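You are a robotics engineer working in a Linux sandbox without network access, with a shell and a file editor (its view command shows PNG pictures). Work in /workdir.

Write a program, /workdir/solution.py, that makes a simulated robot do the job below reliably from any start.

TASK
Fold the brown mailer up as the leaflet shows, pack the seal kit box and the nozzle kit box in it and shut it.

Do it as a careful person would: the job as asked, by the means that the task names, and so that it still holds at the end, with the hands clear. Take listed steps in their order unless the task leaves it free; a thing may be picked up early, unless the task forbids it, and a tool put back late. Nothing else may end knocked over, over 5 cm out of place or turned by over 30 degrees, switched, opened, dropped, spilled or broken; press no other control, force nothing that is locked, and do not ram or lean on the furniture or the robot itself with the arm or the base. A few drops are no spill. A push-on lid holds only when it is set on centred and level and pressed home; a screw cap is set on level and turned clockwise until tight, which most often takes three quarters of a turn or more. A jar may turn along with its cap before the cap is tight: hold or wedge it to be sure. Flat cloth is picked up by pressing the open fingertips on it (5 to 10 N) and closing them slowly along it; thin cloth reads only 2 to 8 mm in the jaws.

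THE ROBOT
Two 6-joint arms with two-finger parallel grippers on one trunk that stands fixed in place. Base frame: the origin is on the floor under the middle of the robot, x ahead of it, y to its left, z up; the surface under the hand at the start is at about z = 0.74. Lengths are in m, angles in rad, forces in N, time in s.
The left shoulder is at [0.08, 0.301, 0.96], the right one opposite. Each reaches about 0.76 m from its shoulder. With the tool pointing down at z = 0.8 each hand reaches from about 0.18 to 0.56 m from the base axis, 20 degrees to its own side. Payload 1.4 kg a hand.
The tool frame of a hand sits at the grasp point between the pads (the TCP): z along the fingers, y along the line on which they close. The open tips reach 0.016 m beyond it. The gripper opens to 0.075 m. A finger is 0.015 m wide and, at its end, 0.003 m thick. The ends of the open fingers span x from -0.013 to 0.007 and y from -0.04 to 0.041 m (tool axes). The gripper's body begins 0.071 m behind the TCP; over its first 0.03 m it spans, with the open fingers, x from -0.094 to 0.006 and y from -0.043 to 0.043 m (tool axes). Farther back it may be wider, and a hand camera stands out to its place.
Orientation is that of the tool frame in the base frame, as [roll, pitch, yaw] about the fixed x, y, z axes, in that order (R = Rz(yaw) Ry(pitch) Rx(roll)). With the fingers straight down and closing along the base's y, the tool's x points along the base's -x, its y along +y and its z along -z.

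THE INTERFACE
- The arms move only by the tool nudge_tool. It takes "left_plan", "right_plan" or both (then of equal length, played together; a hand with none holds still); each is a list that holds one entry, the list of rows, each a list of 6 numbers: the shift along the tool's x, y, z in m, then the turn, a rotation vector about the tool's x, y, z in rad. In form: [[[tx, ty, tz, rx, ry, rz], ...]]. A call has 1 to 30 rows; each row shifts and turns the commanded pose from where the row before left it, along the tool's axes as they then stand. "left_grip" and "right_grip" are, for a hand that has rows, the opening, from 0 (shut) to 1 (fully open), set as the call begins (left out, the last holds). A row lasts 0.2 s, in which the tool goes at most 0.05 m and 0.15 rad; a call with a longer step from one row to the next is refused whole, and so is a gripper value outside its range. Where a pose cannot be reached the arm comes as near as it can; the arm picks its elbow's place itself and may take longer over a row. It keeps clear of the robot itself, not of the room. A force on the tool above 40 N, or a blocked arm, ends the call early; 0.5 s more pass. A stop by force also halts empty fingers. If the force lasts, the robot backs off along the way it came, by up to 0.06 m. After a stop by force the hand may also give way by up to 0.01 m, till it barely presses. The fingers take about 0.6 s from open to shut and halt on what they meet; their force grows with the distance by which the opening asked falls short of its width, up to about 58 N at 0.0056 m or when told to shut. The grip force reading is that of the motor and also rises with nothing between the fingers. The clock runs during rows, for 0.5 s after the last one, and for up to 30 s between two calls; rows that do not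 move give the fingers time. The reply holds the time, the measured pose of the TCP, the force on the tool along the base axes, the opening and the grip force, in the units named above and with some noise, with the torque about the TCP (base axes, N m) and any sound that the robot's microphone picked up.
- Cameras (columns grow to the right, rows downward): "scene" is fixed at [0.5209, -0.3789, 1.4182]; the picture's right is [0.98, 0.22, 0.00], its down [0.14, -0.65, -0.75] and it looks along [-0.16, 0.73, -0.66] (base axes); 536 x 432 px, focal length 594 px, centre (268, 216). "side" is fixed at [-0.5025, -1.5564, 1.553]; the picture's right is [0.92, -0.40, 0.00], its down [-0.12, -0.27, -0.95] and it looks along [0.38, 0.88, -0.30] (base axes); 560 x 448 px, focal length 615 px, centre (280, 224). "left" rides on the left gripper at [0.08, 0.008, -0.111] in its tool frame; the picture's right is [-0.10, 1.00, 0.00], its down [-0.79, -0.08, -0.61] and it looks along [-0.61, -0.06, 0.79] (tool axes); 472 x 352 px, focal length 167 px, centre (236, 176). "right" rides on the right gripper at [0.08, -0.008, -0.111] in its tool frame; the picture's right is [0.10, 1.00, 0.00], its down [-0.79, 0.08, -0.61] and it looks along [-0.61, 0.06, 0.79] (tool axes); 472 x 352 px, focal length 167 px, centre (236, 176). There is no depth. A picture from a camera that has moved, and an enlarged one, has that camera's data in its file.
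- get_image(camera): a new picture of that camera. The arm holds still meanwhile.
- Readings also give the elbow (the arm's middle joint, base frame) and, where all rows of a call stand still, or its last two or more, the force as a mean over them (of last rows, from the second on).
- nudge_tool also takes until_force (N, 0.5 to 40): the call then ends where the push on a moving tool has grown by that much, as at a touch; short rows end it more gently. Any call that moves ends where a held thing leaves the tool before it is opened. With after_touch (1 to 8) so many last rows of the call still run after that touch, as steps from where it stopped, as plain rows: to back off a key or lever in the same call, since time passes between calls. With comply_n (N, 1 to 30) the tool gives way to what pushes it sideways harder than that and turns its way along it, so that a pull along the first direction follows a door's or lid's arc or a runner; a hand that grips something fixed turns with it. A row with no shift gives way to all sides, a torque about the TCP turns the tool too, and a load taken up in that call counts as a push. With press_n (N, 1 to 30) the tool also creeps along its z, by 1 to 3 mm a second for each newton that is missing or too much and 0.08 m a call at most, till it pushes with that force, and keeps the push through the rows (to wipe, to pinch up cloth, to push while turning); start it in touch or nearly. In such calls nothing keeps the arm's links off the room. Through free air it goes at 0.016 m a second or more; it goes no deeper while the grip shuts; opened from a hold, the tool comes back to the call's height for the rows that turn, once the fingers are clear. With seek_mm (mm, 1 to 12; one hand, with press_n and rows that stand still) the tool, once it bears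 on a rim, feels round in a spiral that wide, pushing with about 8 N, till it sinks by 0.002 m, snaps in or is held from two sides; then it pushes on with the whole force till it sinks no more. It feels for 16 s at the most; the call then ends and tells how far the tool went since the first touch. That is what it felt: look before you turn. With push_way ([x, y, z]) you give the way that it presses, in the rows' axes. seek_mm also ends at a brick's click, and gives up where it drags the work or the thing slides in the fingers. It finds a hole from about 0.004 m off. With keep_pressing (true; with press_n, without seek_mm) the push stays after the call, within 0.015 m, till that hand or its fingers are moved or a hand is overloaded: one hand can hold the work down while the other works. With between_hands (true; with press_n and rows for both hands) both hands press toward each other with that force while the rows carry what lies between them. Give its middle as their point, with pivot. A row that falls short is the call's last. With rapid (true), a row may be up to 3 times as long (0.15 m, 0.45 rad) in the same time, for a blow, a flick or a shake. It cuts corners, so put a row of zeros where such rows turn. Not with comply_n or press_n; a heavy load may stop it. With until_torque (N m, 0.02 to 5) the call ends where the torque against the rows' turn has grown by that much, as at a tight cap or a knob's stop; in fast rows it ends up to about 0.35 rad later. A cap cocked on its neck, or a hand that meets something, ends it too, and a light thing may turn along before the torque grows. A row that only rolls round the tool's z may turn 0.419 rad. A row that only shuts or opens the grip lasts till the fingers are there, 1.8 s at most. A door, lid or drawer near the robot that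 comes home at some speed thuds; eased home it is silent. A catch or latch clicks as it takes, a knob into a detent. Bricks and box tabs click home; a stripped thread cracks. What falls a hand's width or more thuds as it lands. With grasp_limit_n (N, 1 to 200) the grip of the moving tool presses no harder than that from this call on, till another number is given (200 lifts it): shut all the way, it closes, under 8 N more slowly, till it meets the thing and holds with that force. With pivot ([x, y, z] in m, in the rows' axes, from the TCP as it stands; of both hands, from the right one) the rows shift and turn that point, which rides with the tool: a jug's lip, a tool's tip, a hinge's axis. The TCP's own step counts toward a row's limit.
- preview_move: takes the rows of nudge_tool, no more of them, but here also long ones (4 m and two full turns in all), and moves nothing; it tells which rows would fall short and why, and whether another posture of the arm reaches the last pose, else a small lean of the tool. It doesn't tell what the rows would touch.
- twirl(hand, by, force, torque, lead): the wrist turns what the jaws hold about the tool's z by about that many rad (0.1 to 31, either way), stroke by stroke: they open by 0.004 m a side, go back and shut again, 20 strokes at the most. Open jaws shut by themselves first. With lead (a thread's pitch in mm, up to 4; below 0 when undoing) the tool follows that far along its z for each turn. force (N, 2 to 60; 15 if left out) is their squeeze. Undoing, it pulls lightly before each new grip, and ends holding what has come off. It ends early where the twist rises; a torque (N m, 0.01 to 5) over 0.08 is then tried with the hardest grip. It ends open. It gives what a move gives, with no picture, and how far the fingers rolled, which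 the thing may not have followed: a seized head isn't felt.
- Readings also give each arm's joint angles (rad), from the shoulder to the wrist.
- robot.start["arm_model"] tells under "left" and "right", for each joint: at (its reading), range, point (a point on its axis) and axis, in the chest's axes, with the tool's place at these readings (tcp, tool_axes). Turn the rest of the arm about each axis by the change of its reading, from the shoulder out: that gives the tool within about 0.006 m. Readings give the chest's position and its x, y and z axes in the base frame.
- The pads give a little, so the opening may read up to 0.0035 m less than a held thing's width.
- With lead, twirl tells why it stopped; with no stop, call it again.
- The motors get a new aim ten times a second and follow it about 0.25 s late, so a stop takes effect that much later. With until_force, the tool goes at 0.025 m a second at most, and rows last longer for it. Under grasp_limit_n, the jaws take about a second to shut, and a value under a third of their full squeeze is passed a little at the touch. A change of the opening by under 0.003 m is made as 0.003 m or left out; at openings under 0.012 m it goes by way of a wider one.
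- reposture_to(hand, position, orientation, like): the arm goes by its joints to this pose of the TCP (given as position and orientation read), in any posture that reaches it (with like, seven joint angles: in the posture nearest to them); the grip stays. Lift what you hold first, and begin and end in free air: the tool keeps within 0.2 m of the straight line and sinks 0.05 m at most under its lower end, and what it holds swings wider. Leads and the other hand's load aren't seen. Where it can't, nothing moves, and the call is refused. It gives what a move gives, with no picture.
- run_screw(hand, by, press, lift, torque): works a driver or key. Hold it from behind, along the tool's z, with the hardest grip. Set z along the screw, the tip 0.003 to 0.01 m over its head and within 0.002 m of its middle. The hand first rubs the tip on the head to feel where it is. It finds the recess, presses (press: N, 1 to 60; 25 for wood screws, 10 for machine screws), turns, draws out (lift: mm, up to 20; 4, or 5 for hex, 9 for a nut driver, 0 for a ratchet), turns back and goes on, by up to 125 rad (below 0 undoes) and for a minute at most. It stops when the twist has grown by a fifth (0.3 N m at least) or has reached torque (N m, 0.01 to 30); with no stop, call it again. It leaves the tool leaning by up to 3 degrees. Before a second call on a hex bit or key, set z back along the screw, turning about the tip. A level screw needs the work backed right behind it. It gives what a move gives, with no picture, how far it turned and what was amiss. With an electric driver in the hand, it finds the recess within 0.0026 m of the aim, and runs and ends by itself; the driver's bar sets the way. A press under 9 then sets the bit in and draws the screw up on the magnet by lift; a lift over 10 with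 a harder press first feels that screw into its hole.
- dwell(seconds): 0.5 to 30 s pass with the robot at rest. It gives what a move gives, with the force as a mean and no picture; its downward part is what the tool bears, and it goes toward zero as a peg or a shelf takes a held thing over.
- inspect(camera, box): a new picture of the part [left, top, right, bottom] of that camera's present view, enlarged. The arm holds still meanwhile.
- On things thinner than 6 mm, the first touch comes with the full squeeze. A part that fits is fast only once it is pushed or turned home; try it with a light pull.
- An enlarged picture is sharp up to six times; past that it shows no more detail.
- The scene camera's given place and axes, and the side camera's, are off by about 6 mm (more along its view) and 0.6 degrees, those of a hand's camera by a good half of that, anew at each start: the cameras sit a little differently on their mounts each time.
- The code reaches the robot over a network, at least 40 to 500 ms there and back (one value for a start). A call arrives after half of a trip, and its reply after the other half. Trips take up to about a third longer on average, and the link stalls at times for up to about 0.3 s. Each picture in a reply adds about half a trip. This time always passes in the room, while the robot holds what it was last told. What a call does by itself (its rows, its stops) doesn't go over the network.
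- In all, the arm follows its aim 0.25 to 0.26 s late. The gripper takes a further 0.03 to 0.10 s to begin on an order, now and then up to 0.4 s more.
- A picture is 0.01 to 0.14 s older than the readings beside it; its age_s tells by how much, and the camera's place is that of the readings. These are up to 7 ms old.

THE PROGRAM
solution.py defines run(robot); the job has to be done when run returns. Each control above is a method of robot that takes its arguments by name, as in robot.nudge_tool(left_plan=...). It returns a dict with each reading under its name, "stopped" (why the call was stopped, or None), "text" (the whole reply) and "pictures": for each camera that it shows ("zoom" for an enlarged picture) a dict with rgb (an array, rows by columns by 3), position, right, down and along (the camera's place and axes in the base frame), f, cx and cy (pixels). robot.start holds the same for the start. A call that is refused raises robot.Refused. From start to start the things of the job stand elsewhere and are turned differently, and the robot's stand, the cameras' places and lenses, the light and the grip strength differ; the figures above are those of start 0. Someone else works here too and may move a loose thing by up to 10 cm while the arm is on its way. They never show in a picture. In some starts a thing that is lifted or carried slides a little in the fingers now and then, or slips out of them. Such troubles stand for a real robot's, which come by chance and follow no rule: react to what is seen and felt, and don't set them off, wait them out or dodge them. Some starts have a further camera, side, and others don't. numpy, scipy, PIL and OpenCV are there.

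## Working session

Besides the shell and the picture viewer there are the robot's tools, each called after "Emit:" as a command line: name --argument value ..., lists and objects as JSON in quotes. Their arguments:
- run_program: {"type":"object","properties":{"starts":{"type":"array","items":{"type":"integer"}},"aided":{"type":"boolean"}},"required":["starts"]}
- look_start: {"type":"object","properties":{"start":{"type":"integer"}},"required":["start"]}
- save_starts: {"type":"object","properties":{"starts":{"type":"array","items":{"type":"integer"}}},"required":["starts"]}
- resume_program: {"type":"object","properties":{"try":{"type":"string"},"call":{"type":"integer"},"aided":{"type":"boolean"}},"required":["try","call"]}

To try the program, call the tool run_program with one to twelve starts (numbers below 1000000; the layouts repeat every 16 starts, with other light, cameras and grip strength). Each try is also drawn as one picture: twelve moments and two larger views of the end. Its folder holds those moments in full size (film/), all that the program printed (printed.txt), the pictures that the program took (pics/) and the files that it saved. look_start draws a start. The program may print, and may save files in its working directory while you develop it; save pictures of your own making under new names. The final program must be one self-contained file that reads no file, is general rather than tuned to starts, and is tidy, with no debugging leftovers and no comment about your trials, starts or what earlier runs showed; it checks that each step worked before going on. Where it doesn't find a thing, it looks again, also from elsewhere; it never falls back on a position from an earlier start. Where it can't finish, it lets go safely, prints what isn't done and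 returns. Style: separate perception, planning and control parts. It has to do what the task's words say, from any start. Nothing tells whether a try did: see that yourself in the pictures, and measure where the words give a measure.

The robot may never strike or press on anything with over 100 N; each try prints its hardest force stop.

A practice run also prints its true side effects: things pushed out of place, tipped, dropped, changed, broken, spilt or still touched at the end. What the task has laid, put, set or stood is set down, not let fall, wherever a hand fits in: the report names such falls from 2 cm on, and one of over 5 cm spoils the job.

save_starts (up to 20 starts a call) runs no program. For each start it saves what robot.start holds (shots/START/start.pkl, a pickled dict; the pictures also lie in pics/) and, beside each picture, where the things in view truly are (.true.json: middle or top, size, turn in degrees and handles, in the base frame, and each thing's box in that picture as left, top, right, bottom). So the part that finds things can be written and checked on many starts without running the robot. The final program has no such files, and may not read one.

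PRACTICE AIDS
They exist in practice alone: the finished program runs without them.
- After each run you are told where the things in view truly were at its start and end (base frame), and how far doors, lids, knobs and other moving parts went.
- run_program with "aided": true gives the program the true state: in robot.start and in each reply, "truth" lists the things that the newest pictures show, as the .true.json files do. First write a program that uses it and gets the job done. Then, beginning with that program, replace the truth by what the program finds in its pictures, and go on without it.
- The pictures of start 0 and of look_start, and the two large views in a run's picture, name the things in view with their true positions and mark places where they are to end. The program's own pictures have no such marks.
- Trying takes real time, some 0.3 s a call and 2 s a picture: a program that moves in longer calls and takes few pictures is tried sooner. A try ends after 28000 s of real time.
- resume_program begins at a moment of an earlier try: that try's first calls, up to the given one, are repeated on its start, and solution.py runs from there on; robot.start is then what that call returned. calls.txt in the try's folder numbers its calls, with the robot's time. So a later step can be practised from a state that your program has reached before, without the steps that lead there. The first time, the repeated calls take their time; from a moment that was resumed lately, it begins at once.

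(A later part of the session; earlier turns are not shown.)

```bash
cd /workdir; sed -n 1,380p p/g_strokes.py
```

```text
# ======================================================================================
# Planning: holding and moving the mailer
# ======================================================================================

UPRIGHT = 95        # a wall is stood up a little past the vertical


@lru_cache
def attitudes(most_lean=60):
    """Hand orientations all round, leaning up to so far from straight down, with their leans."""
    rows = [(lean, toward, roll) for lean in np.arange(0, most_lean + 1, 10.0)
            for toward in np.linspace(0, 360, max(1, round(28 * sin(lean))), endpoint=False) for roll in range(0, 360, 15)]
    lean, toward, roll = np.array(rows).T
    return turn(heading(toward + 90), lean) @ turn(Z, roll) @ TOOL_DOWN, lean


def pins(spots, states, most_lean=40):
    """Ways to press on something with the shut fingertips. Each spot is a point, with a cost for pressing there."""
    axes, lean = (values[::2] for values in attitudes(most_lean))
    spot, which = (values.astype(int) for values in grid(range(len(spots)), range(len(axes))))
    spots, axes = vec(*spots)[spot], axes[which]
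    corner = -np.clip(axes[:, 2, :3] * 8, -1, 1) * (TIP_HALF_WIDTH, TIP_THICKNESS, 0)
    tools = pose(spots[:, :3], axes) @ pose(-corner)
    return Strokes(np.repeat(tools[:, None], len(states), 1), 0, states, spots[:, 3] + (lean[which] / 45) ** 2,
                   touched=("floor",) + tuple(f"{side} {name}" for side in SIDES for name in ("outer", "top", "inner")), notes={"at": corner})


def edge_grasps(notes, y, outward):
    """Hand poses that take a panel of the flat blank by its faces, over an edge that runs along x."""
    across = np.multiply.outer(notes["flip"], X)
    inward = np.broadcast_to(-outward * Y, across.shape)
    axes = np.stack([across, np.cross(inward, across), inward], -1)
    return pose(np.multiply.outer(notes["x"], X) + (0, y, BOARD / 2), axes) @ turn(Y, notes["pitch"])


def side_panels(side):
    return tuple(f"{side} {name}" for name in ("outer", "top", "inner", "front ear", "back ear"))


def wall_pinches(states):
    """Ways to hold the mailer still by its front wall, or else by a side wall that is locked.

    The front wall must not lean inward, or the side walls would catch on it.
    """
    def pinches(wall, places, cost):
        notes = dict(zip(("x", "flip", "pitch"), grid(places, (1, -1), range(-45, 46, 15))))
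        tools = wall @ panel_poses({"front": 90})["front"] @ edge_grasps(notes, 24 - LID_Y, -1)
        return Strokes(np.repeat(tools[:, None], len(states), 1), 28, states, cost + (notes["pitch"] / 45) ** 2, held=("front",))

    strokes = pinches(PANELS["front"].fold(-2.5), (-58, -45, -28, 28, 45, 58), 0)
    for side in (side for side in SIDES if side + " outer" in locked(states[0])):
        strokes += pinches(turn(Z, 90 * SIDES[side]) @ pose((HALF_DEPTH - 84.5) * Y), SIDES[side] * vec(-25, -10, 5), 1.5)
        strokes.held += side_panels(side)
    return strokes


@dataclass
class Lead(Step):
    """One hand takes the mailer by its raised front wall and leads it through places, given in its present frame."""
    places: np.ndarray
    name = "moving the mailer"

    def states(self):
        return [{**self.angles, "place": place} for place in self.places]

    def strokes(self):
        notes = dict(zip(("x", "flip", "pitch"), grid((-50, -28, 28, 50), (1, -1), (-30, -15, 0, 15, 30))))
        states = [{**state, "front": np.clip(state["front"], 80, 90)} for state in self.states()]
        states = [self.angles] * 2 + states + [{**states[-1], "front": 90 if "front" in locked(self.angles) else UPRIGHT}] * 2
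        tools = np.stack([panel_poses(state)["front"] @ edge_grasps(notes, 24 - LID_Y, -1) for state in states], 1)
        tools[:, [0, -1]] = tools[:, [0, -1]] @ pose(-40 * Z)
        return Strokes(tools, 26, states, (notes["pitch"] / 35) ** 2 + (notes["x"] / 100) ** 2, held=("front",), notes=notes)

    def outcome(self):
        return {"front": 87}


class Shove(Lead):
    """While no wall stands, the fingertips press on the floor panel and slide the blank along without turning it."""

    def strokes(self):
        states = self.states()
        states = states[:1] + states + states[-1:]
        strokes = pins([(x, 35, BOARD, abs(x) / 100) for x in (0, -50, 50)], states)
        strokes.tools = np.array([state["place"] for state in states]) @ strokes.tools
        strokes.tools[:, [0, -1]] = pose(20 * Z) @ strokes.tools[:, [0, -1]]
        return strokes

    def outcome(self):
        return {}


@dataclass
class Rock(Lead):
    """The mailer is tipped onto one side, which bends that side's crease against the table, so a finger fits under it."""
    side: str
    places: np.ndarray = field(init=False)
    TILTS = np.array([0, 1, 2, 3, 4, 3, 2, 1, 0]) * 13.5

    def __post_init__(self):
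        edge = vec(SIDES[self.side] * OUTER_X, 0, 0)
        self.name = f"raising the {self.side} side wall"
        self.places = pose(edge + np.outer(np.minimum(self.TILTS / 5, 3), Z)) @ turn(Y, SIDES[self.side] * self.TILTS) @ pose(-edge)

    def states(self):
        return [{**state, self.side + " outer": max(tilt, state[self.side + " outer"])} for state, tilt in zip(super().states(), self.TILTS)]

    def outcome(self):
        return {"front": 87, self.side + " outer": 15}

    def done(self, scene):
        return scene.angles[self.side + " outer"] > 8


# ======================================================================================
# Planning: the strokes that fold the card
# ======================================================================================

def sprung_back(bend):
    """The angle at which a crease comes to rest after being held at this one."""
    return .65 * max(bend - 12, 0)


@dataclass
class Roll(Step):
    """One hand raises a flap: a finger pins the card behind the crease while the other carries the edge round.

    The hand leans over and back several times, and takes the edge higher up on its finger each time.
    """
    flap: str
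    length: float           # from the crease to the edge that is pushed
    spots: tuple            # places along the crease
    END, PRESS = 140, 22

    @property
    def name(self):
        return f"raising the {self.flap} flap"

    @property
    def rest(self):
        return max(self.angles[self.flap], 0)

    def raised(self, angle):
        return replace(self, angles={**self.angles, self.flap: angle})

    @property
    def behind(self):
        """How far behind the crease the card is pinned."""
        return min(FULL_OPENING - 4.5 - self.length * cos(max(self.rest - 12, 0)), 20)

    def carried(self, lean):
        """The angle to which the flap is carried if its edge does not slide on the finger."""
        return min(self.END, lean + np.degrees(np.arcsin(min(1, sin(self.rest) + self.behind / self.length * sin(lean)))))

    def opening(self, lean, angle):
        return max(self.behind * cos(lean) + self.length * cos(angle - lean), BOARD)

    def tool(self, notes, lean, opening, height=0.0):
        """The hand's pose, and the point of it that pins the card."""
        panel = PANELS[self.flap]
        spot, flip, pitch = (np.asarray(notes[name]) for name in ("spot", "flip", "pitch"))
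        across = np.multiply.outer(flip, panel.axis)
        upright = pose(axes=np.stack([across, np.cross(-Z, across), np.broadcast_to(-Z, across.shape)], -1))
        pin = np.stack([TIP_HALF_WIDTH * np.sign(pitch), -np.sign(upright[..., :3, 1] @ panel.out) * opening / 2, 0 * flip], -1)
        on_card = panel.pivot - self.behind * panel.out + np.multiply.outer(spot, np.abs(panel.axis)) + (BOARD / 2 + height) * Z
        return pose(on_card) @ turn(panel.axis, lean) @ upright @ turn(Y, -pitch) @ pose(-pin), pin

    def leaning(self, lean):
        notes = dict(zip(("spot", "flip", "pitch", "lean"), grid(self.spots, (1, -1), np.arange(-40, 46, 5), [lean])))
        rest, end = sprung_back(self.END), lean + 88
        last = self.raised(rest / 2)
        stations = [(self, 0, FULL_OPENING, 30, self.rest), (self, -3, FULL_OPENING, 0, self.rest),
                    (self, lean, self.opening(lean, lean), 0, lean), (last, 0, FULL_OPENING, 0, last.rest),
                    (last, lean, last.opening(lean, end), 0, end), (last, lean / 2, FULL_OPENING, 5, rest)]
        return Strokes(np.stack([station[0].tool(notes, *station[1:4])[0] for station in stations], 1),
                       [station[2] for station in stations], [self.raised(station[4]).angles for station in stations],
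                       (notes["pitch"] / 35) ** 2 + (52 - lean) / 7, held=(PANELS[self.flap].parent, self.flap), notes=notes, press=self.PRESS)

    @cached_property
    def options(self):
        return clear_of_card(self.leaning(51)) + clear_of_card(self.leaning(45)) + clear_of_card(self.leaning(39)), None

    def outcome(self):
        return {self.flap: sprung_back(self.END)}

    def done(self, scene):
        return max(scene.angles[self.flap], scene.angles["back"] if self.flap == "tuck" else 0) > 58


@dataclass
class Hoist(Step):
    """One hand takes the raised tuck flap, draws the lid and the back wall up by it and bows the wall over."""
    name = "raising the back wall"
    DEPTH = 30
    FARTHEST = 8            # the station at which the crease is left to set

    def stations(self, lean):
        """Angles of back wall, lid and tuck flap, and the force across the lid."""
        way = [(self.angles["back"], 0, lean, 0), (15, 6, lean, 1), (35, 7, lean, 1.2), (55, 7, lean, 1.3), (75, 7, lean / 2, 1.4),
               (95, 6, 0, 1.6), (114, 5, 5, 1.8), (130, 5, 15, 1.9), (146, 5, 28, 2), (115, 2, 12, .8), (88, 0, 0, 0)]
        return [(back, lid, 90 + lean - back - lid, force) for back, lid, lean, force in way]

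    def state(self, station):
        return {**self.angles, **dict(zip(("back", "lid", "tuck"), station))}

    def tool(self, notes, station):
        return panel_poses(self.state(station))["tuck"] @ edge_grasps(notes, TUCK_END - self.DEPTH, 1)

    @staticmethod
    def force(station):
        return apply(turn(X, station[0] + station[1]), (0, .5, station[3]))

    def leaning(self, lean):
        notes = dict(zip(("x", "flip", "pitch"), grid((-30, 0, 30), (1, -1), (-30, -15, 0, 15, 30))))
        notes["lean"] = np.full(len(notes["x"]), float(lean))
        stations = self.stations(lean)
        stations = stations[:1] + stations + stations[-1:]
        tools = np.stack([self.tool(notes, station) for station in stations], 1)
        tools[:, [0, -1]] = tools[:, [0, -1]] @ pose(-(self.DEPTH + 10) * Z)
        return Strokes(tools, [56, 56] + [BOARD] * (len(stations) - 3) + [30], [self.state(station) for station in stations],
                       (notes["pitch"] / 30) ** 2 + (notes["x"] / 40) ** 2 + (lean / 30) ** 2, held=("tuck",), notes=notes)

    def strokes(self):
        return self.leaning(0) + self.leaning(12) + self.leaning(-10)

    def holds(self, states):
        return pins([(s * x, y, BOARD, (x - 130) / 20 - y / 100) for s in (1, -1) for x in (130, 138) for y in (-32, -18)], states[6:10])

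    def outcome(self):
        return {"back": 82, "lid": 0, "tuck": 0}

    def done(self, scene):
        return scene.angles["back"] > 58


def crease_moment(flap, angle, rest):
    """What it takes to hold a crease at this angle, in N mm."""
    panel = PANELS[flap]
    length = np.ptp(panel.outline[np.abs((panel.outline - panel.hinge) @ panel.outward) < 2] @ panel.axis[:2])
    return .022 * length * max(0, angle - max(rest, sprung_back(angle)))


def shank(pad, back):
    """Points along the edges of the lower part of the fingers; pad and back scale a finger's thickness along y."""
    return np.vstack([along_edges([(x0, y * TIP_THICKNESS, 0), (x1, y * 7.5, -31), (x2, y * 16, -63)], 3.5, False)
                      for x0, x1, x2 in ((6.3, 6.3, 6.3), (-6, -31, -63)) for y in (pad, back)])


def from_behind(flap, place, axes, spot, points, gap=0.0):
    """Poses with these axes at which the points just touch the outer face of a panel, their origin behind `spot`."""
    axes = pose(axes=inverse(place) @ axes)
    points = points @ axes[..., :3, :3].swapaxes(-1, -2)
    depth = np.where(PANELS[flap].covers(points[..., :2] + spot[..., None, :]), points[..., 2], 0).max(-1)
    return place @ pose(np.concatenate([spot, -(depth + gap)[..., None]], -1), axes)


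@dataclass
class Sweep(Step):
    """The shut fingers push a flap round its crease from behind while the other hand holds the card down.

    Each kind of flap has its `spots`, the points of the flat blank at which the fingertips may push.
    """
    flap: str
    END, BEYOND, PRESS = 140, 10, 0         # the bend that is planned for, how far past it the hand aims, the last push

    @property
    def name(self):
        return f"folding the {self.flap}"

    @property
    def side(self):
        return SIDES[self.flap.split()[0]]

    def state(self, angle):
        return {**self.angles, self.flap: angle}

    def axes(self, notes, angle):
        crease = panel_poses(self.angles)[self.flap][:3, :3] @ PANELS[self.flap].axis
        return turn(crease, notes["follow"] * (angle - self.angles[self.flap])) @ notes["axes"]

    def tool(self, notes, angle, gap=0.0):
        return from_behind(self.flap, panel_poses(self.state(angle))[self.flap], self.axes(notes, angle), notes["spot"], shank(1, -1), gap)

    def normal(self, angle):
        return panel_poses(self.state(angle))[self.flap][:3, 2]

    def force(self, notes, angle):
        panel = PANELS[self.flap]
        lever = (notes["spot"] - panel.hinge) @ panel.outward
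        return crease_moment(self.flap, angle, self.angles[self.flap]) / lever * self.normal(angle)

    def strokes(self):
        (axes, _), spots = attitudes(), vec(*self.spots())
        which, spot, follow = grid(range(len(axes)), range(len(spots)), (0, .2, .4, .6))
        notes = {"axes": axes[which.astype(int)], "spot": spots[spot.astype(int)], "follow": follow}
        stations = [(self.angles[self.flap], 8)] + [(angle, 0) for angle in np.linspace(self.angles[self.flap], self.END, 5)]
        tips_lead = np.all([self.axes(notes, angle)[:, :3, 2] @ self.normal(angle) > sin(np.interp(angle, (0, 110), (-25, 12)))
                            for angle, _ in stations], 0)
        notes = {name: values[tips_lead] for name, values in notes.items()}
        tools = np.stack([self.tool(notes, *station) for station in stations], 1)
        return Strokes(tools, 0, [self.state(angle) for angle, _ in stations],
                       (1 + tools[:, :, 2, 2]).mean(1) + .2 * spot[tips_lead] + .5 * notes["follow"], held=(self.flap,), notes=notes)

    def outcome(self):
        return {self.flap: 88}

    def done(self, scene):
        return scene.angles[self.flap] > 76


class Crease(Sweep):
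    """The front or back wall is pressed far over, so that it will stay upright."""
    END, BEYOND, PRESS, SHOWS = 148, 0, 18, False

    @property
    def name(self):
        return f"creasing the {self.flap} wall"

    def spots(self):
        return [(x, 104 * PANELS[self.flap].outward[1]) for x in (60, -60, 25, -25)]

    def holds(self, states):
        return pins([(x, y, BOARD, 0) for x in (-140, -130, 130, 140) for y in (-32, -18, 0, 18, 32)], states[1::2])


class Ear(Sweep):
    PINNED = 14

    def spots(self):
        return [(122 * self.side, y * PANELS[PANELS[self.flap].parent].outward[1]) for y in (63, 70)]

    def holds(self, states):
        return pins([(-self.side * x, y, BOARD, x / 200) for x in (35, 55, 70) for y in (-20, -5, 10)], states[1::2])


class Wing(Sweep):
    BEYOND, PINNED = 16, 8

    def spots(self):
        return [(119 * self.side, 156), (122 * self.side, 166)]

    def holds(self, states):
        return wall_pinches(states[1::2])

    def done(self, scene):
        return scene.angles[self.flap] > 82


@dataclass
class Stand(Step):
    """One hand stands the back wall upright by one of its ears."""
    name = "standing the back wall upright"
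    SHOWS = False

    def by_ear(self, side):
        notes = dict(zip(("x", "flip", "pitch"), grid(SIDES[side] * vec(112, 119), (1, -1), range(-60, 61, 5))))
        states = [self.angles] * 2 + [{**self.angles, "back": angle} for angle in ((self.angles["back"] + UPRIGHT) / 2, UPRIGHT, UPRIGHT)]
        tools = np.stack([panel_poses(state)[side + " back ear"] @ edge_grasps(notes, 91, 1) for state in states], 1)
        tools[:, [0, -1]] = tools[:, [0, -1]] @ pose(-32 * Z)
        return Strokes(tools, (24, 24, BOARD, BOARD, 24), states, (1 + tools[:, :, 2, 2]).mean(1),
                       held=tuple(name for name in PANELS if "ear" in name), notes=notes)

    def strokes(self):
        return self.by_ear("left") + self.by_ear("right")

    def outcome(self):
        return {"back": 87}

    def done(self, scene):
        return scene.angles["back"] > 83


@dataclass
class Wrap(Step):
    """One finger scoops a side up and rolls its inner wall over; the other backs the outer wall for the pinch."""
    side: str
    HELD_UNTIL, PINNED = -1, 8
    HIGHER = 6              # how much higher up the wall is pinched the second time, so that the fingertips can go down with it

    @property
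```

```bash
cd /workdir; sed -n 380,740p p/g_strokes.py
```

```text
    @property
    def name(self):
        return f"rolling in the {self.side} side wall"

    @property
    def fold(self):
        return max(self.angles[self.side + " top"] + self.angles[self.side + " inner"], 0)

    @property
    def sprung(self):
        """Whether the side has been rolled before. The open hand then takes it between both fingers."""
        return self.fold > 60

    def stations(self):
        """Angle of the outer wall, fold of the inner wall against it, the hand's lean, and its opening unless that follows."""
        rise = [(outer, self.fold, lean, 0) for outer, lean in np.linspace((self.angles[self.side + " outer"], 55), (92, 45), 6)]
        over = [station for station in ((92, 15, 45, 25), (91, 35, 45, 55), (90, 55, 45, 75)) if station[1] > self.fold]
        down = [(90, fold, lean, None) for fold, lean in ((74, 45), (90, 40), (105, 34), (120, 27), (135, 18), (150, 8),
                                                          (160, 5), (167, 3), (174, 1), (180, 0))]
        return down if self.sprung else rise + over + down

    def state(self, station):
        top = np.interp(station[1], (0, 110, 160, 180), (0, 98, 98, 90))
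        return {**self.angles, self.side + " outer": station[0], self.side + " top": top, self.side + " inner": station[1] - top}

    def tool(self, notes, station, gap=0.0):
        """The hand's pose and opening. Where room is short it begins steeply, close to the card's edge."""
        s, (outer, fold, lean, opening), flip, flap = SIDES[self.side], station, np.asarray(notes["flip"]), self.side + " inner"
        steep = notes["steep"] * np.interp(outer, (25, 88), (1, 0))
        axes = turn(Y, s * (lean - 18 * steep)) @ turn(Z, 90 * s * flip) @ TOOL_DOWN @ turn(Y, notes["pitch"] * (1 - steep))
        reach = np.interp(fold, (120, 150), (199, 214)) + 8 * steep        # pushed high up, the tab would jam on the floor
        spot = np.stack([s * reach, notes["y"]], -1)
        finger = shank(0, 1) * np.stack([flip ** 0, flip, flip ** 0], -1)[..., None, :]
        tool = from_behind(flap, panel_poses(self.state(station))[flap], axes, spot, finger, gap)
        if opening is None:
            opening = np.minimum((OUTER_X + BOARD / 2 - s * tool[..., 0, 3]) / cos(lean), FULL_OPENING)
        return tool @ pose(np.multiply.outer(-flip * opening / 2, Y)), opening + 0 * flip

    def force(self, station):
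        outer, fold, _, opening = station
        return turn(PANELS[self.side + " outer"].axis, outer + fold)[:3, 2] * (0 if opening is None else 1.8 if opening else .7)

    def rolled(self, tool, angle):
        """The pinching hand, rolled inward about the wall's top edge. That drags the inner wall down into its slot."""
        edge = vec(SIDES[self.side] * (OUTER_X + BOARD / 2), 0, WALL_HEIGHT + BOARD / 2)
        return pose(edge) @ turn(Y, -SIDES[self.side] * angle) @ pose(-edge) @ tool

    def strokes(self):
        notes = dict(zip(("y", "flip", "pitch", "steep"), grid(range(-24, 13, 3), (1, -1), range(-40, 41, 5), (0, 1))))
        stations, outward = self.stations()[:-1:2] + self.stations()[-1:], SIDES[self.side] * X
        tools, openings = (list(part) for part in zip(*(self.tool(notes, station) for station in stations)))
        near = pose(18 * outward) @ tools[0] if self.sprung else self.tool(notes, stations[0], 7)[0]
        far = near @ pose(-70 * Z) if self.sprung else pose(35 * outward + 8 * Z) @ near
        states = [self.angles] * 2 + [self.state(station) for station in stations + stations[-1:]]
        strokes = Strokes(np.stack([far, near, *tools, self.rolled(tools[-1], 12)], 1), np.stack(openings[:1] * 2 + openings + [openings[-1] + 20], 1),
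                          states, (notes["pitch"] / 35) ** 2 + (notes["y"] / 30) ** 2 + notes["steep"],
                          touched=("floor",), held=side_panels(self.side), notes=notes)
        leaning = replace(strokes, states=[{**state, "lid": state["lid"] + 5} for state in states])
        return strokes.keep(card_room(leaning, 20), -19, 8, 1.5)        # a brush against the lid would tip the back wall over

    def holds(self, states):
        return wall_pinches(states[2::3])

    def outcome(self):
        return {f"{self.side} {name}": 90 for name in ("outer", "top", "inner", "front ear", "back ear")} | {"front": 90, "back": 90}

    def done(self, scene):
        outer, top, inner = (scene.angles[f"{self.side} {name}"] for name in ("outer", "top", "inner"))
        return outer > 80 and outer + top + inner > 255


@dataclass
class Seat(Step):
    """The fingertips press on a rolled side wall, so that its tab goes all the way into the slot."""
    side: str
    PRESS, SECONDS, SHOWS = 16, 1, False
    done, outcome = Wrap.done, Wrap.outcome

    @property
    def name(self):
        return f"locking the {self.side} side wall"

    def strokes(self):
        strokes = pins([(SIDES[self.side] * 83, y, 67, abs(y) / 50) for y in (0, -10, 10)], [self.angles] * 2)
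        strokes.tools[:, 0] = pose(10 * Z) @ strokes.tools[:, 0]
        return replace(strokes, cost=strokes.cost + 2 * (1 - np.abs(strokes.tools[:, 0, 0, 0])))


@dataclass
class Tuck(Step):
    """One hand shuts the lid. The back of one finger buckles the tuck flap forward and its tip presses it under.

    The other finger closes in on the lid, and the wedge between them is led down till the flap is inside the front wall.
    The first finger then lets go, and the second presses the lid home.
    """
    name = "shutting the lid"
    REACH = 39              # from the flap's crease to the fingertip
    FLAT = 50               # the hand's lean while the finger lies on the flap's edge
    PINNED, SLOPE = 0, 15
    RELEASE = 68            # the lid's angle beyond which the second finger presses on it alone

    def stations(self):
        """Angles of the lid and the tuck flap, the hand's lean, the gap behind the lid (from the release on, the opening),
        and the force toward the back wall and downward."""
        lid, tuck, flat = self.angles["lid"], self.angles["tuck"], self.FLAT
        if lid < 22:
            curl = [(6, 18, flat, 75, 0, 1.3), (7, 36, flat, 75, 0, 1.8), (8, 55, flat, 75, 0, 2.2), (11, 72, flat - 4, 75, 0, 2.8),
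                    (14, 88, 28, 40, 0, 3.3), (17, 103, 10, 14, 0, 3.9), (20, 114, -4, 4, 0, 4.5), (25, 122, -4, 0, -1.2, 5)]
        else:
            curl = [(lid, 80, 10, 12, 1.3, .5), (min(lid, 46), 95, 10, 10, 2.5, .6), (min(lid, 38), 110, 8, 4, 3.4, 1.2), (35, 122, 6, 0, 1, 3)]
        curl = [(max(station[0], lid * (lid < 22)), *station[1:]) for station in curl if station[1] >= min(tuck, 110)]
        lower = [(lid, 122, lid - 29, 0, -force / 4, force) for lid, force in ((35, 5), (45, 4.4), (55, 4.2), (63, 4.4))]
        press = [(68, 118, 36, 0, -1, 5), (70, 101, 22, 44, -1, 6), (72, 100, 10, 48, -1, 6), (75, 98, 2, 54, -1, 6),
                 (79, 96, 0, 62, -1, 6), (85, 92, 0, 70, 0, 6.5), (92, 88, 0, 70, 0, 7)]
        return [(lid, tuck, *curl[0][2:4], 0, 0)] + curl + lower + press

    def state(self, station):
        wings = {side + " wing": max(self.angles[side + " wing"], 90 if station[0] > 20 else 0) for side in SIDES}
        return {**self.angles, **wings, "lid": station[0], "tuck": station[1]}

    def tool(self, notes, station, lift=0.0):
        """The hand's pose, its opening, and the point of it that bears on the card."""
        lid, tuck, lean, gap = station[:4]
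        poses, flip = panel_poses(self.state(station)), np.asarray(notes["flip"])
        if lid > self.RELEASE and tuck > 85:
            spot, opening, finger = apply(poses["lid"], (0, TUCK_Y - self.REACH, 0)), gap, 1
        else:
            slope, beyond = max(lean + 9.5 - lid - tuck, 0), TUCK_END - TUCK_Y - self.REACH
            spot = apply(poses["tuck"], (0, TUCK_END - beyond * cos(slope), -beyond * sin(slope))) + TIP_THICKNESS * sin(max(lean, 0)) * Z
            opening, finger = min(apply(inverse(poses["lid"]), spot)[2] / max(cos(lid - lean), .1) + gap, 56 if lid < 22 else 70), -1
        at = np.stack([TIP_HALF_WIDTH * np.sign(notes["pitch"]), finger * flip * opening / 2, 0 * flip], -1)
        axes = turn(X, lean) @ turn(Z, 90 - 90 * flip) @ TOOL_DOWN @ turn(Y, -notes["pitch"])
        return pose(spot + np.multiply.outer(notes["x"], X) + lift * Z) @ axes @ pose(-at), opening, at

    def strokes(self):
        notes = dict(zip(("x", "flip", "pitch"), grid((-20, 0, 20), (1, -1), range(-30, 31, 10))))
        stations = self.stations()
        stations = [(stations[0], 14)] + [(station, 0) for station in stations] + [(stations[-1], 70)]
        tools, openings, _ = zip(*(self.tool(notes, *station) for station in stations))
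        return Strokes(np.stack(tools, 1), openings, [self.state(station) for station, _ in stations],
                       (notes["pitch"] / 20) ** 2 + (notes["x"] / 30) ** 2, held=("tuck", "lid", "front"), notes=notes)

    def holds(self, states):
        """A lid that already leans is pushed from the front, so the other hand's fingertips stand behind the mailer."""
        if self.angles["lid"] < 22:
            return None
        (axes, lean), wall = attitudes(70), panel_poses(self.angles)["back"]
        tools = from_behind("back", wall, axes, np.tile(vec(0, 98), (len(axes), 1)), shank(1, -1), 1.5)
        strokes = Strokes(np.repeat(tools[:, None], 2, 1), 0, states[1:3], (lean / 60) ** 2, held=("back",), notes={"at": np.zeros((len(axes), 3))})
        return strokes[apply(inverse(wall), place_of(tools))[:, 2] > -10]

    def outcome(self):
        return SHUT

    def done(self, scene):
        return scene.angles["lid"] > 70 and scene.angles["lid"] + scene.angles["tuck"] > 164


class Shut(Step):
    """The fingertips hold the lid down until its crease has given up enough of its spring for the lid to stay."""
    name = "pressing the lid home"
    PRESS, SECONDS, SLOPE = 12, 20, Tuck.SLOPE

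    def strokes(self):
        states = [self.angles] + [self.angles | SHUT]
        strokes = pins([(x, -22, WALL_HEIGHT + BOARD, abs(x) / 50) for x in (0, -25, 25)], states)
        strokes.tools[:, 0] = pose((14 + 74 * cos(self.angles["lid"])) * Z) @ strokes.tools[:, 0]
        return replace(strokes, held=("lid",))

    def outcome(self):
        return SHUT

    def done(self, scene):
        return scene.angles["lid"] > 86


# ======================================================================================
# Planning: packing
# ======================================================================================

@dataclass
class Pack(Step):
    """One hand takes a kit box across its width and lays it in the middle of the mailer, `level` above its floor."""
    kit: Kit
    level: float

    @property
    def name(self):
        return f"packing the {self.kit.name}"

    def strokes(self):
        """The way down into the mailer and out again. The notes hold each grasp, in the frame of the box."""
        flip, pitch, about = grid((0, 180), range(-50, 51, 5), (0, 180))
        grasps = pose(np.multiply.outer(5 + TIP_HALF_WIDTH * np.abs(sin(pitch)), Z)) @ turn(Z, flip) @ TOOL_DOWN @ turn(Y, pitch)
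        placed, width = pose((0, -3, BOARD + self.level), turn(Z, about)) @ grasps, self.kit.size[1]
        over = pose((0, -9, 80 - self.level)) @ placed
        return Strokes(np.stack([over, placed, placed, over], 1), (width, width, width + 8, width + 8), [self.angles] * 4,
                       (pitch / 35) ** 2, touched=("floor",), notes={"grasp": grasps})

    def taking(self, scene):
        """The candidates, each begun with the way down onto the box where it lies."""
        strokes = self.options[0]
        taken = inverse(scene.mailer) @ self.kit.place @ strokes.notes["grasp"]
        return replace(strokes, tools=np.concatenate([np.stack([pose(45 * Z) @ taken, taken], 1), strokes.tools], 1),
                       openings=np.r_[FULL_OPENING, FULL_OPENING, strokes.openings[0]], states=[self.angles] * 6)

    def takers(self, scene):
        """For each hand, the candidates with a grasp that it can make if the mailer is not in the way."""
        strokes, scene = self.taking(scene), scene.without(self.kit)
        down = replace(strokes, tools=strokes.tools[:, :2], openings=FULL_OPENING, notes={"number": np.arange(len(strokes))})
        kept = {hand: clear_of_room(within_reach(down, hand, scene.mailer), hand, scene) for hand in HANDS}
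        return {hand: replace(self.options[0][some.notes["number"]], cost=some.cost) for hand, some in kept.items()}

    def rate(self, places, scene):
        return np.min([rough_cost(strokes, hand, places, scene.ground) for hand, strokes in self.takers(scene).items()], 0)

    def choose(self, scene):
        strokes = clear_of_card(self.taking(scene))
        return cheapest(Choice(hand, feasible(strokes, hand, scene.without(self.kit))[:1]) for hand in HANDS)

    def done(self, scene):
        return self.kit not in scene.kits


@dataclass
class Drag(Step):
    """The fingertips press on a kit box that cannot be taken where it lies, and draw it to a better place."""
    kit: Kit

    @property
    def name(self):
        return f"drawing the {self.kit.name} nearer"

    def strokes(self):
        return pins([(0, 0, 300, 0)], [self.angles] * 2)

    def rate(self, places, scene):
        return np.zeros(len(places))

    def shifts(self, scene):
        """Shifts along a clear way to a place within easy reach and with room round it, the best first."""
        x, y = grid(*[range(-300, 301, 20)] * 2)
        shifts, ground = np.c_[x, y, 0 * x], scene.without(self.kit).ground.with_blocks(blocks(scene.points()))
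        rim = apply(self.kit.place, along_edges(self.kit.corners[[0, 2, 6, 4]], 15))
        ways = rim + np.linspace(0, 1, 12)[:, None, None] * shifts[:, None, None]
        room = np.minimum(ground.at(ground.room, ways), ground.at(ground.support, ways)).min(-1)
        reach = np.min([np.linalg.norm((place_of(self.kit.place) + shifts - SHOULDER[hand])[:, :2], axis=1) for hand in HANDS], 0)
        cost = np.hypot(x, y) / 200 + np.maximum(np.abs(reach - 390) - 90, 0) / 25 + np.maximum(70 - room[:, -1], 0) / 20
        cost[(room.min(1) < min(room[0, 0], 20)) | (np.hypot(x, y) < 30)] = np.inf
        return [(shifts[number], cost[number]) for number in np.argsort(cost)[:40:4] if np.isfinite(cost[number])]

    def choose(self, scene):
        middle = apply(self.kit.place, (0, 0, self.kit.size[2]))
        for shift, cost in self.shifts(scene):
            lead = np.clip(unit(shift) @ self.kit.place[:3, :3] * 40, *np.outer((-.5, .5), np.subtract(self.kit.size, 26))) * (1, 1, 0)
            presses = pins([(*(middle + self.kit.place[:3, :3] @ lead), cost)], [self.angles] * 6, 80)
            way = np.array([25 * Z, 0 * Z, shift / 3, shift * 2 / 3, shift, shift + 25 * Z])
            strokes = clear_of_card(replace(presses, tools=inverse(scene.mailer) @ pose(way) @ presses.tools))
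            choice = cheapest(Choice(hand, feasible(strokes, hand, scene.without(self.kit))[:1]) for hand in HANDS)
            if choice:
                return choice
        return None

    def done(self, scene):
        takers = Pack(self.kit, 0, angles=scene.angles).takers(scene) if self.kit in scene.kits else None
        return not takers or any(((strokes.cost < 3) & (strokes.notes["grasp"][:, 2, 2] < -cos(22))).any() for strokes in takers.values())


# ======================================================================================
# Planning: where the mailer lies for each stage of the work
# ======================================================================================

PLACES = on_table(*grid(range(260, 521, 20), range(-280, 381, 20), range(-180, 180, 10)))


def has_handle(scene):
    return scene.angles["front"] > 45


def open_places(scene):
    """The places to which the mailer may be moved as it is."""
    x, y = grid(*[range(-200, 201, 20)] * 2)
    return PLACES if has_handle(scene) else pose(np.c_[x, y, 0 * x]) @ scene.mailer


def crowding(places, states, ground, arriving=True):
    """How tight these places are for the card in these shapes: 0 with room to spare, over 1 where it does not fit."""
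    points = np.vstack([card_points(state) for state in states])
    points = points[np.unique(np.floor(points / 16), axis=0, return_index=True)[1]]
    low, high = points[points[:, 2] < 45], points[points[:, 2] >= 45]
    low = low[np.unique(np.floor(low[:, :2] / 16), axis=0, return_index=True)[1]]
    pressed, lacks = low[(np.abs(low[:, 0]) < TOP_X) & (low[:, 1] > -HALF_DEPTH) & (low[:, 2] < 2)], []
    for some in np.array_split(places, len(places) // 1000 + 1):
        lying, raised = apply(some, low), apply(some, np.vstack([high, 45 * Z]))
        lacks.append(np.max([arriving * (45 - ground.at(ground.room, lying).min(1)) / 30,
                             arriving * (-5 - ground.at(ground.support, lying).min(1)) / 60,
                             (25 - ground.at(ground.support, apply(some, pressed)).min(1)) / (25 if arriving else 45),
                             (15 - ground.clearance(raised)) / 15, (20 - above_trunk(raised)) / 20], 0))
    return np.maximum(np.concatenate(lacks), 0)


def slide(start, goal, count):
    """Evenly spaced places on the straight way between places on the table."""
    t = np.linspace(0, 1, count)
    x, y = (start[..., k, 3, None] + t * (goal - start)[..., k, 3, None] for k in (0, 1))
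    return on_table(x, y, yaw_of(start)[..., None] + t * wrap(yaw_of(goal) - yaw_of(start))[..., None])


def find_slide(scene, goal):
    """Places along a way on which the mailer can be slid to a goal, straight or with one bend; None if there is none."""
    start, shape, bends = scene.mailer, [scene.angles], open_places(scene)
    bends = bends[np.argsort(carry_length(start, bends) + carry_length(bends, goal))[:3000]]
    bends = np.concatenate([slide(start, goal, 3)[1:2], bends[crowding(bends, shape, scene.ground) < 1][::6]])
    ways = np.concatenate([slide(start, bends, 8), slide(bends, goal, 8)[:, 1:]], 1)
    tightest = crowding(ways.reshape(-1, 4, 4), shape, scene.ground).reshape(len(ways), -1)
    worst, least = tightest.max(1), tightest[0, [0, -1]].max()
    cost = (carry_length(start, bends) + carry_length(bends, goal)) / 150 + 3 * np.maximum(worst, max(least, .4)) ** 2
    cost[1:] += .3
    return ways[cost.argmin()] if worst[cost.argmin()] <= max(1.15, least + .2) else None


def in_turn(steps, angles):
    """The steps, each planned for the shape that those before it leave."""
    planned = []
    for step in steps:
        planned.append(replace(step, angles=angles))
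        angles = {**angles, **planned[-1].outcome()}
    return planned


def find_place(steps, scene, stay=True):
    """The best place within the mailer's reach at which all of these planned steps can be made, if there is one."""
    places = np.concatenate([scene.mailer[None], open_places(scene)])
    states = [state for step in steps for state in step.options[0].states[1::2]]
    tight = np.r_[crowding(places[:1], states, scene.ground, False), crowding(places[1:], states, scene.ground)]
    base = np.where(tight < 1, 2 * tight ** 2 + 1.5 + carry_length(scene.mailer, places) / 200, np.inf)
    base[0] = min(2 * tight[0] ** 2, 2) if stay and tight[0] < 1.5 else np.inf
    rough = base.copy()
    for step in sorted(steps, key=lambda step: len(step.options[0])):
        alive = np.flatnonzero(np.isfinite(rough))
        rough[alive] += step.rate(places[alive], scene) if len(alive) else 0
    best, least, bar, order, shunned = None, np.inf, np.inf, list(steps), np.zeros(len(places))
    for count in range(60):
        number = (rough + shunned).argmin()
        if rough[number] + shunned[number] >= bar or count > 20 and best is not None:
            break
        cost, there = base[number], replace(scene, mailer=places[number])
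        for step in list(order):
            choice = step.choose(there)
            cost += choice.cost if choice else np.inf
            if cost >= least:
                order.sort(key=lambda other: other is not step)
                break
        if cost < least and (number == 0 or find_slide(scene, places[number]) is not None):
            best, least, bar = places[number], cost, (cost + rough[number]) / 2
        shunned += np.exp(-(carry_length(places[number], places) / 45) ** 2)
        shunned[number] = np.inf
    log('   places', (tight < 1).sum(), np.isfinite(rough).sum(), 'tried', count, 'rough', rough.min(), 'best', least, order[0].name)  #D
    return best
```

```bash
cd /workdir; sed -n 84,176p p/f_plan.py; cat p/h_control.py
```

```text
def carry_length(a, b):
    """One measure for how far apart two poses are."""
    distance, angle = apart(a, b)
    return np.hypot(distance, 3 * angle)


def above_trunk(points):
    return np.maximum(points[..., 0] - TRUNK_FRONT, points[..., 2] - TRUNK_TOP).min(-1) - 20


def room_clearance(parts, ground, wary=0):
    """Room left between an arm and the table, the things on it and the robot's own trunk, columns and mast."""
    fingers, palm, wrist, forearm = parts_points(parts[:2]), *(parts_points([part]) for part in parts[2:])
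    every, hand = np.concatenate([fingers, palm, wrist, forearm], -2), np.concatenate([fingers, palm], -2)
    return np.min([above_trunk(every) - wary,
                   np.hypot(hand[..., 0] - SHOULDER["left"][0], np.abs(hand[..., 1]) - SHOULDER["left"][1]).min(-1) - 95,
                   np.hypot(every[..., 0], every[..., 1]).min(-1) - 70,
                   every[..., fingers.shape[-2]:, 2].min(-1) - TABLE_Z - 4, ground.clearance(every)], 0)


def arm_gap(parts, other, touching=True):
    """Room left between an arm and the points of the other one, beyond what the robot insists on and, if asked, between the hands."""
    hand, told_hand, arm = other
    gaps = [parts_distance(parts[3:], told_hand) - 32, parts_distance(parts[:3], arm) - 32, parts_distance(parts[3:], arm) - 50]
    return np.min(gaps + ([parts_distance(parts[:2], hand) - 12, parts_distance(parts[2:3], hand) - 22] if touching else []), 0)


class Router:
    """Finds ways through free air for one arm while everything else stands still."""
    ROOM = 12

    def __init__(self, hand, opening, scene, other_arm, load=None, wary=0):
        """`wary` is the further room to leave to the robot's own body and other arm."""
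        self.hand, self.opening, self.ground, self.other_arm = hand, opening, scene.ground, other_arm
        self.card, self.load, self.wary = scene.points(), load, wary
        self.random = np.random.default_rng(wary)

    def clearance(self, q, stride=3):
        parts = arm_parts(self.hand, q, self.opening)
        room = [parts_distance(parts, self.card[::stride]) - BOARD / 2, room_clearance(parts, self.ground, self.wary) + 8,
                arm_gap(parts, self.other_arm) + 8 - self.wary, place_of(parts[2][1])[..., 2] - TABLE_Z,
                np.where(joint_margin(q) > .05, np.inf, -100)]
        if self.load:
            solid, grip = self.load
            places = parts[2][1] @ grip
            points = apply(places, solid.points)
            room += [solid.distance(places, self.card[::stride]), self.ground.clearance(points),
                     points[..., 2].min(-1) - TABLE_Z]
        return np.min(room, 0)

    def way_out(self, q, bends=2):
        """Corner points of the way from a tight place into free air that keeps the most room, in few straight pieces."""
        tool, steps = forward(self.hand, q), np.arange(0, 160, 6.0)
        here = self.clearance(q[None], 1)[0]
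        if here > self.ROOM + 3:
            return [q]
        ways = vec(*[(0, 0, -1)] + [way for way in itertools.product((0, 1, -1), (0, 1, -1), (-3, -1.2, -.3)) if any(way[:2])])
        ways = np.vstack([unit(ways) @ tool[:3, :3].T, Z])
        paths = solve(self.hand, pose(ways[:, None] * steps[:, None]) @ tool)
        room = np.array([self.clearance(path, 1) for path in paths])
        least = np.minimum.accumulate(np.c_[room[:, 1], room[:, 1:]], 1)
        score = np.minimum(least - here, 2) - .004 * steps - .1 * np.linalg.norm(ways - ways[0], axis=1)[:, None]
        usable = least > min(here - 1.5, 3)
        done = usable & (room > self.ROOM + 3)
        if done.any():
            return [q, paths.reshape(-1, 6)[np.where(done, score, -np.inf).argmax()]]
        usable[:, :2] = False
        if not bends or not usable.any():
            raise Trouble(f"the {self.hand} hand has no clear way in or out")
        return [q] + self.way_out(paths.reshape(-1, 6)[np.where(usable, score + room + .05 * steps, -np.inf).argmax()], bends - 1)

    @staticmethod
    def line(a, b):
        return np.linspace(a, b, int(np.abs((b - a) * (5, 5, 4, 3, 2.5, 1.2)).sum() * 6) + 2)

    def free(self, a, b):
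        return self.clearance(self.line(a, b)).min() > self.ROOM

    def connect(self, start, goal):
        """Corner points of a way between two postures, found by growing a tree from each."""
        if self.free(start, goal):
            return [start, goal]
        trees = [[(start, None)], [(goal, None)]]
        for attempt in range(1200):
            aim = start + self.random.random() * (goal - start) + self.random.normal(0, .25 + attempt / 1500, 6)
            ends = []
            for tree in trees[::1 if attempt % 2 else -1]:
                near = min(tree, key=lambda node: np.abs(node[0] - aim).sum())
                line = self.line(near[0], aim)
                reached = np.argmin(np.r_[self.clearance(line)[1:] > self.ROOM, False])
                if not reached:
                    break
# ======================================================================================
# Control
# ======================================================================================

class Barred(Trouble):
    """The robot will not let an arm go where it was sent."""


@dataclass
class Way:
    """A true pose for a hand in the base frame, with the force that its point `at` is to exert there and a moment (N mm)."""
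    tool: np.ndarray
    force: np.ndarray = field(default_factory=lambda: np.zeros(3))
    at: np.ndarray = field(default_factory=lambda: np.zeros(3))
    moment: np.ndarray = field(default_factory=lambda: np.zeros(3))

    def toward(self, other, t):
        return Way(blend(self.tool, other.tool, t), self.force + t * (other.force - self.force),
                   self.at + t * (other.at - self.at), self.moment + t * (other.moment - self.moment))


class Arms:
    """Moves the hands along true poses and keeps the newest readings."""
    MOST_FORCE = 22

    def __init__(self, robot):
        self.robot, self.reading, self.clicks = robot, robot.start, 0
        self.effort = 1.0       # the share of the most force that is used; it is eased whenever the robot stops an arm
        self.models = {hand: ArmModel(hand, inverse(self.read(hand)) @ picture_pose(robot.start["pictures"][hand]))
                       for hand in HANDS}
        self.aim = {hand: self.read(hand) for hand in HANDS}
        self.last = {hand: Way(self.tool(hand)) for hand in HANDS}
        self.grips = {hand: self.opening(hand) for hand in HANDS}

    def call(self, name, **arguments):
        try:
            reply = getattr(self.robot, name)(**arguments)
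        except self.robot.Refused as reason:
            raise Trouble(f"{name} was refused: {reason}") from None
        self.clicks += sum("click" in line for line in reply["text"].splitlines() if line.startswith("heard"))
        if "left_position" in reply:
            self.reading = reply
        return reply

    def read(self, hand):
        axes = Rotation.from_euler("xyz", self.reading[hand + "_orientation"]).as_matrix()
        return pose(np.multiply(self.reading[hand + "_position"], 1000), axes) @ pose(TCP_TO_TIP * Z)

    def joints(self, hand):
        return solve(hand, self.read(hand))

    def tool(self, hand):
        return self.models[hand].tool(self.joints(hand))

    def calibrate(self, hand, sightings):
        """Fits an arm's model to these sightings, and works out anew where its hand was last sent."""
        self.models[hand].fit(sightings)
        self.last[hand] = Way(self.models[hand].tool(solve(hand, self.aim[hand])))

    def opening(self, hand):
        return self.reading[hand + "_gripper_width"] * 1000

    def points(self, hand):
        return arm_points(*(arm_parts(hand, solve(hand, tool), self.opening(hand)) for tool in (self.tool(hand), self.aim[hand])))

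    def wait(self, seconds):
        self.call("dwell", seconds=seconds)

    def move(self, ways, step=8, swing=7, rest=0, openings=None, **options):
        """Leads each hand through its list of ways, by `step` mm and `swing` degrees a row at the most."""
        rows = {hand: [] for hand in ways}
        for number in range(max(map(len, ways.values()))):
            goals = {hand: path[min(number, len(path) - 1)] for hand, path in ways.items()}
            count = 1 + int(max(max(*np.divide(apart(self.last[hand].tool, goal.tool), (step, swing)),
                                    np.linalg.norm(goal.force - self.last[hand].force) / 5) for hand, goal in goals.items()))
            for hand, goal in goals.items():
                rows[hand] += [self.last[hand].toward(goal, (k + 1) / count) for k in range(count)]
                self.last[hand] = goal
        rows = {hand: path + path[-1:] * rest for hand, path in rows.items()}
        grips = {hand + "_grip": float(np.clip(width / FULL_OPENING, 0, 1)) for hand, width in (openings or {}).items()}
        self.grips.update(openings or {})
        done, total, stops = 0, max(map(len, rows.values())), 0
        while done < total:
            plans = {hand + "_plan": [[self.row(hand, way) for way in path[done:done + 30]]] for hand, path in rows.items()}
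            reply = self.call("nudge_tool", **plans, **(grips if done == 0 else {}), **options)
            barred = {hand: found for hand in HANDS if (found := re.search(hand + r" hand out of reach.*?row (\d+)", reply["text"]))}
            short = max(map(float, re.findall(r"short by ([0-9.]+) m", reply["text"])), default=0)
            self.aim.update({hand: self.read(hand) for hand in (HANDS if reply["stopped"] else barred)})
            if not (reply["stopped"] or barred or short > .012):
                done += 30
                continue
            slipped = "left the tool" in (reply["stopped"] or "") and re.search(r"row (\d+)", reply["stopped"])
            self.effort = self.effort if slipped else max(.86 * self.effort, .6)
            row = slipped or not reply["stopped"] and next(iter(barred.values()), None)
            if not row or stops == 3:
                self.last = {hand: Way(self.tool(hand)) for hand in HANDS}
                raise Trouble(f"a move ended early: {reply['stopped']}") if reply["stopped"] else Barred("an arm could not follow its way")
            done, total, stops = done + int(row[1]) - 1, total + 2, stops + 1
            rows = {hand: (rows.get(hand, []) + [self.last[hand]] * total)[:total] for hand in (HANDS if slipped else rows)}

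    def row(self, hand, way):
        """The next row of a plan: the step of the commanded TCP toward this way."""
        to_tcp = pose(-TCP_TO_TIP * Z)
        force = way.force / max(np.linalg.norm(way.force) / self.MOST_FORCE / self.effort, 1)
        goal = forward(hand, command_for(hand, self.models[hand].command(way.tool), force, way.at, way.moment, self.effort))
        change = inverse(self.aim[hand] @ to_tcp) @ goal @ to_tcp
        shift, swing = place_of(change), to_rotvec(change)
        shift, swing = shift * 49 / max(np.linalg.norm(shift), 49), swing * .149 / max(np.linalg.norm(swing), .149)
        self.aim[hand] = self.aim[hand] @ to_tcp @ pose(shift, from_rotvec(swing)) @ inverse(to_tcp)
        return [*(shift / 1000).tolist(), *swing.tolist()]

    def grip(self, hand, opening, force=200, rest=3):
        self.move({hand: [self.last[hand]]}, rest=rest, openings={hand: opening}, grasp_limit_n=force)

    def travel(self, hand, goal, opening, scene, load=None):
        """Takes a hand through free air to a pose. Where the robot bars the way, it tries a wider one."""
        for wary in (0, 12):
            with suppress(Barred):
                return self.follow_route(hand, goal, opening, scene, load, wary)
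        return self.follow_route(hand, goal, opening, scene, load, 25)

    def follow_route(self, hand, goal, opening, scene, load, wary):
        """The hand's opening changes on the way, unless it carries a load."""
        def router(width):
            return Router(hand, width, scene, self.points(OTHER[hand]), load, wary)

        def withdraw(width):
            corners = router(width).way_out(solve(hand, self.last[hand].tool))
            if len(corners) > 1:
                self.move({hand: [Way(forward(hand, q)) for q in corners[1:]]}, step=12)

        q = solve(hand, self.last[hand].tool)
        if joint_margin(q) < .06:
            self.move({hand: [Way(forward(hand, np.clip(q, JOINT_LOW + (.07, .07, .6, .07, .07, .07), JOINT_HIGH - .07)))]})
        withdraw(self.opening(hand))
        if not load and abs(opening - self.opening(hand)) > 3:
            withdraw(max(opening, self.opening(hand)))
            self.grip(hand, opening, rest=2)
        through, arrive = router(opening).route(solve(hand, self.last[hand].tool), solve(hand, goal))
        self.move({hand: thin_out(list(through), 25, 7)}, step=25)
        if len(arrive) > 1:
            self.move({hand: [Way(tool) for tool in arrive[1:]]}, step=10)


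def thin_out(tools, step, swing):
    """Ways through just as many of the poses as keep them within a row of each other."""
    kept = [tools[0]]
    for before, tool in zip(tools, tools[1:]):
        if max(np.divide(apart(kept[-1], tool), (step, swing))) >= 1 and kept[-1] is not before:
            kept.append(before)
    return [Way(tool) for tool in kept + [tools[-1]]]


def picture_pose(picture):
    u, _, v = np.linalg.svd(np.c_[picture["right"], picture["down"], picture["along"]])
    return pose(np.multiply(picture["position"], 1000), u @ v)


class Eyes:
    """Takes pictures, and knows where the cameras truly are."""

    def __init__(self, arms):
        self.arms, self.lenses = arms, arms.robot.start["pictures"]
        self.scene_camera = picture_pose(self.lenses["scene"])

    def camera(self, name):
        return self.arms.models[name].camera(self.arms.joints(name)) if name in HANDS else self.scene_camera

    def facing(self, points):
        """The cameras that have most of these points in their picture."""
        local = apply(inverse(self.scene_camera), points)
        lens = self.lenses["scene"]
        shares = {"scene": (np.abs(local[:, :2] / local[:, 2:]) * lens["f"] < (lens["cx"], lens["cy"])).all(1).mean()}
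        shares.update({hand: in_sight(self.camera(hand), points, self.arms.opening(hand)) for hand in HANDS})
        return [name for name, share in shares.items() if share > .5]

    def view(self, name, points=None, spread=None):
        """A camera's picture, enlarged round these points if they fill little of it."""
        lens, box = self.lenses[name], None
        if points is not None:
            size, local = vec(*lens["rgb"].shape[1::-1]), apply(inverse(self.camera(name)), points)
            pixels = np.clip((lens["cx"], lens["cy"]) + lens["f"] * local[:, :2] / np.maximum(local[:, 2:], 1), 0, size)
            half = size * max((np.ptp(pixels, axis=0) / size).max() / 2 + 30 * lens["f"] / np.abs(local[:, 2]).mean() / size[1], .09)
            if half[0] < .42 * size[0]:
                middle = np.clip((pixels.min(0) + pixels.max(0)) / 2, half, size - half)
                box = np.rint(np.r_[middle - half, middle + half]).astype(int).tolist()
        if box:
            picture = self.arms.call("inspect", camera=name, box=box)["pictures"]["zoom"]
        else:
            picture = self.arms.call("get_image", camera=name)["pictures"][name]
        return View(picture, self.camera(name), spread or ((1, .2) if name in HANDS else (.3, .02)))
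```

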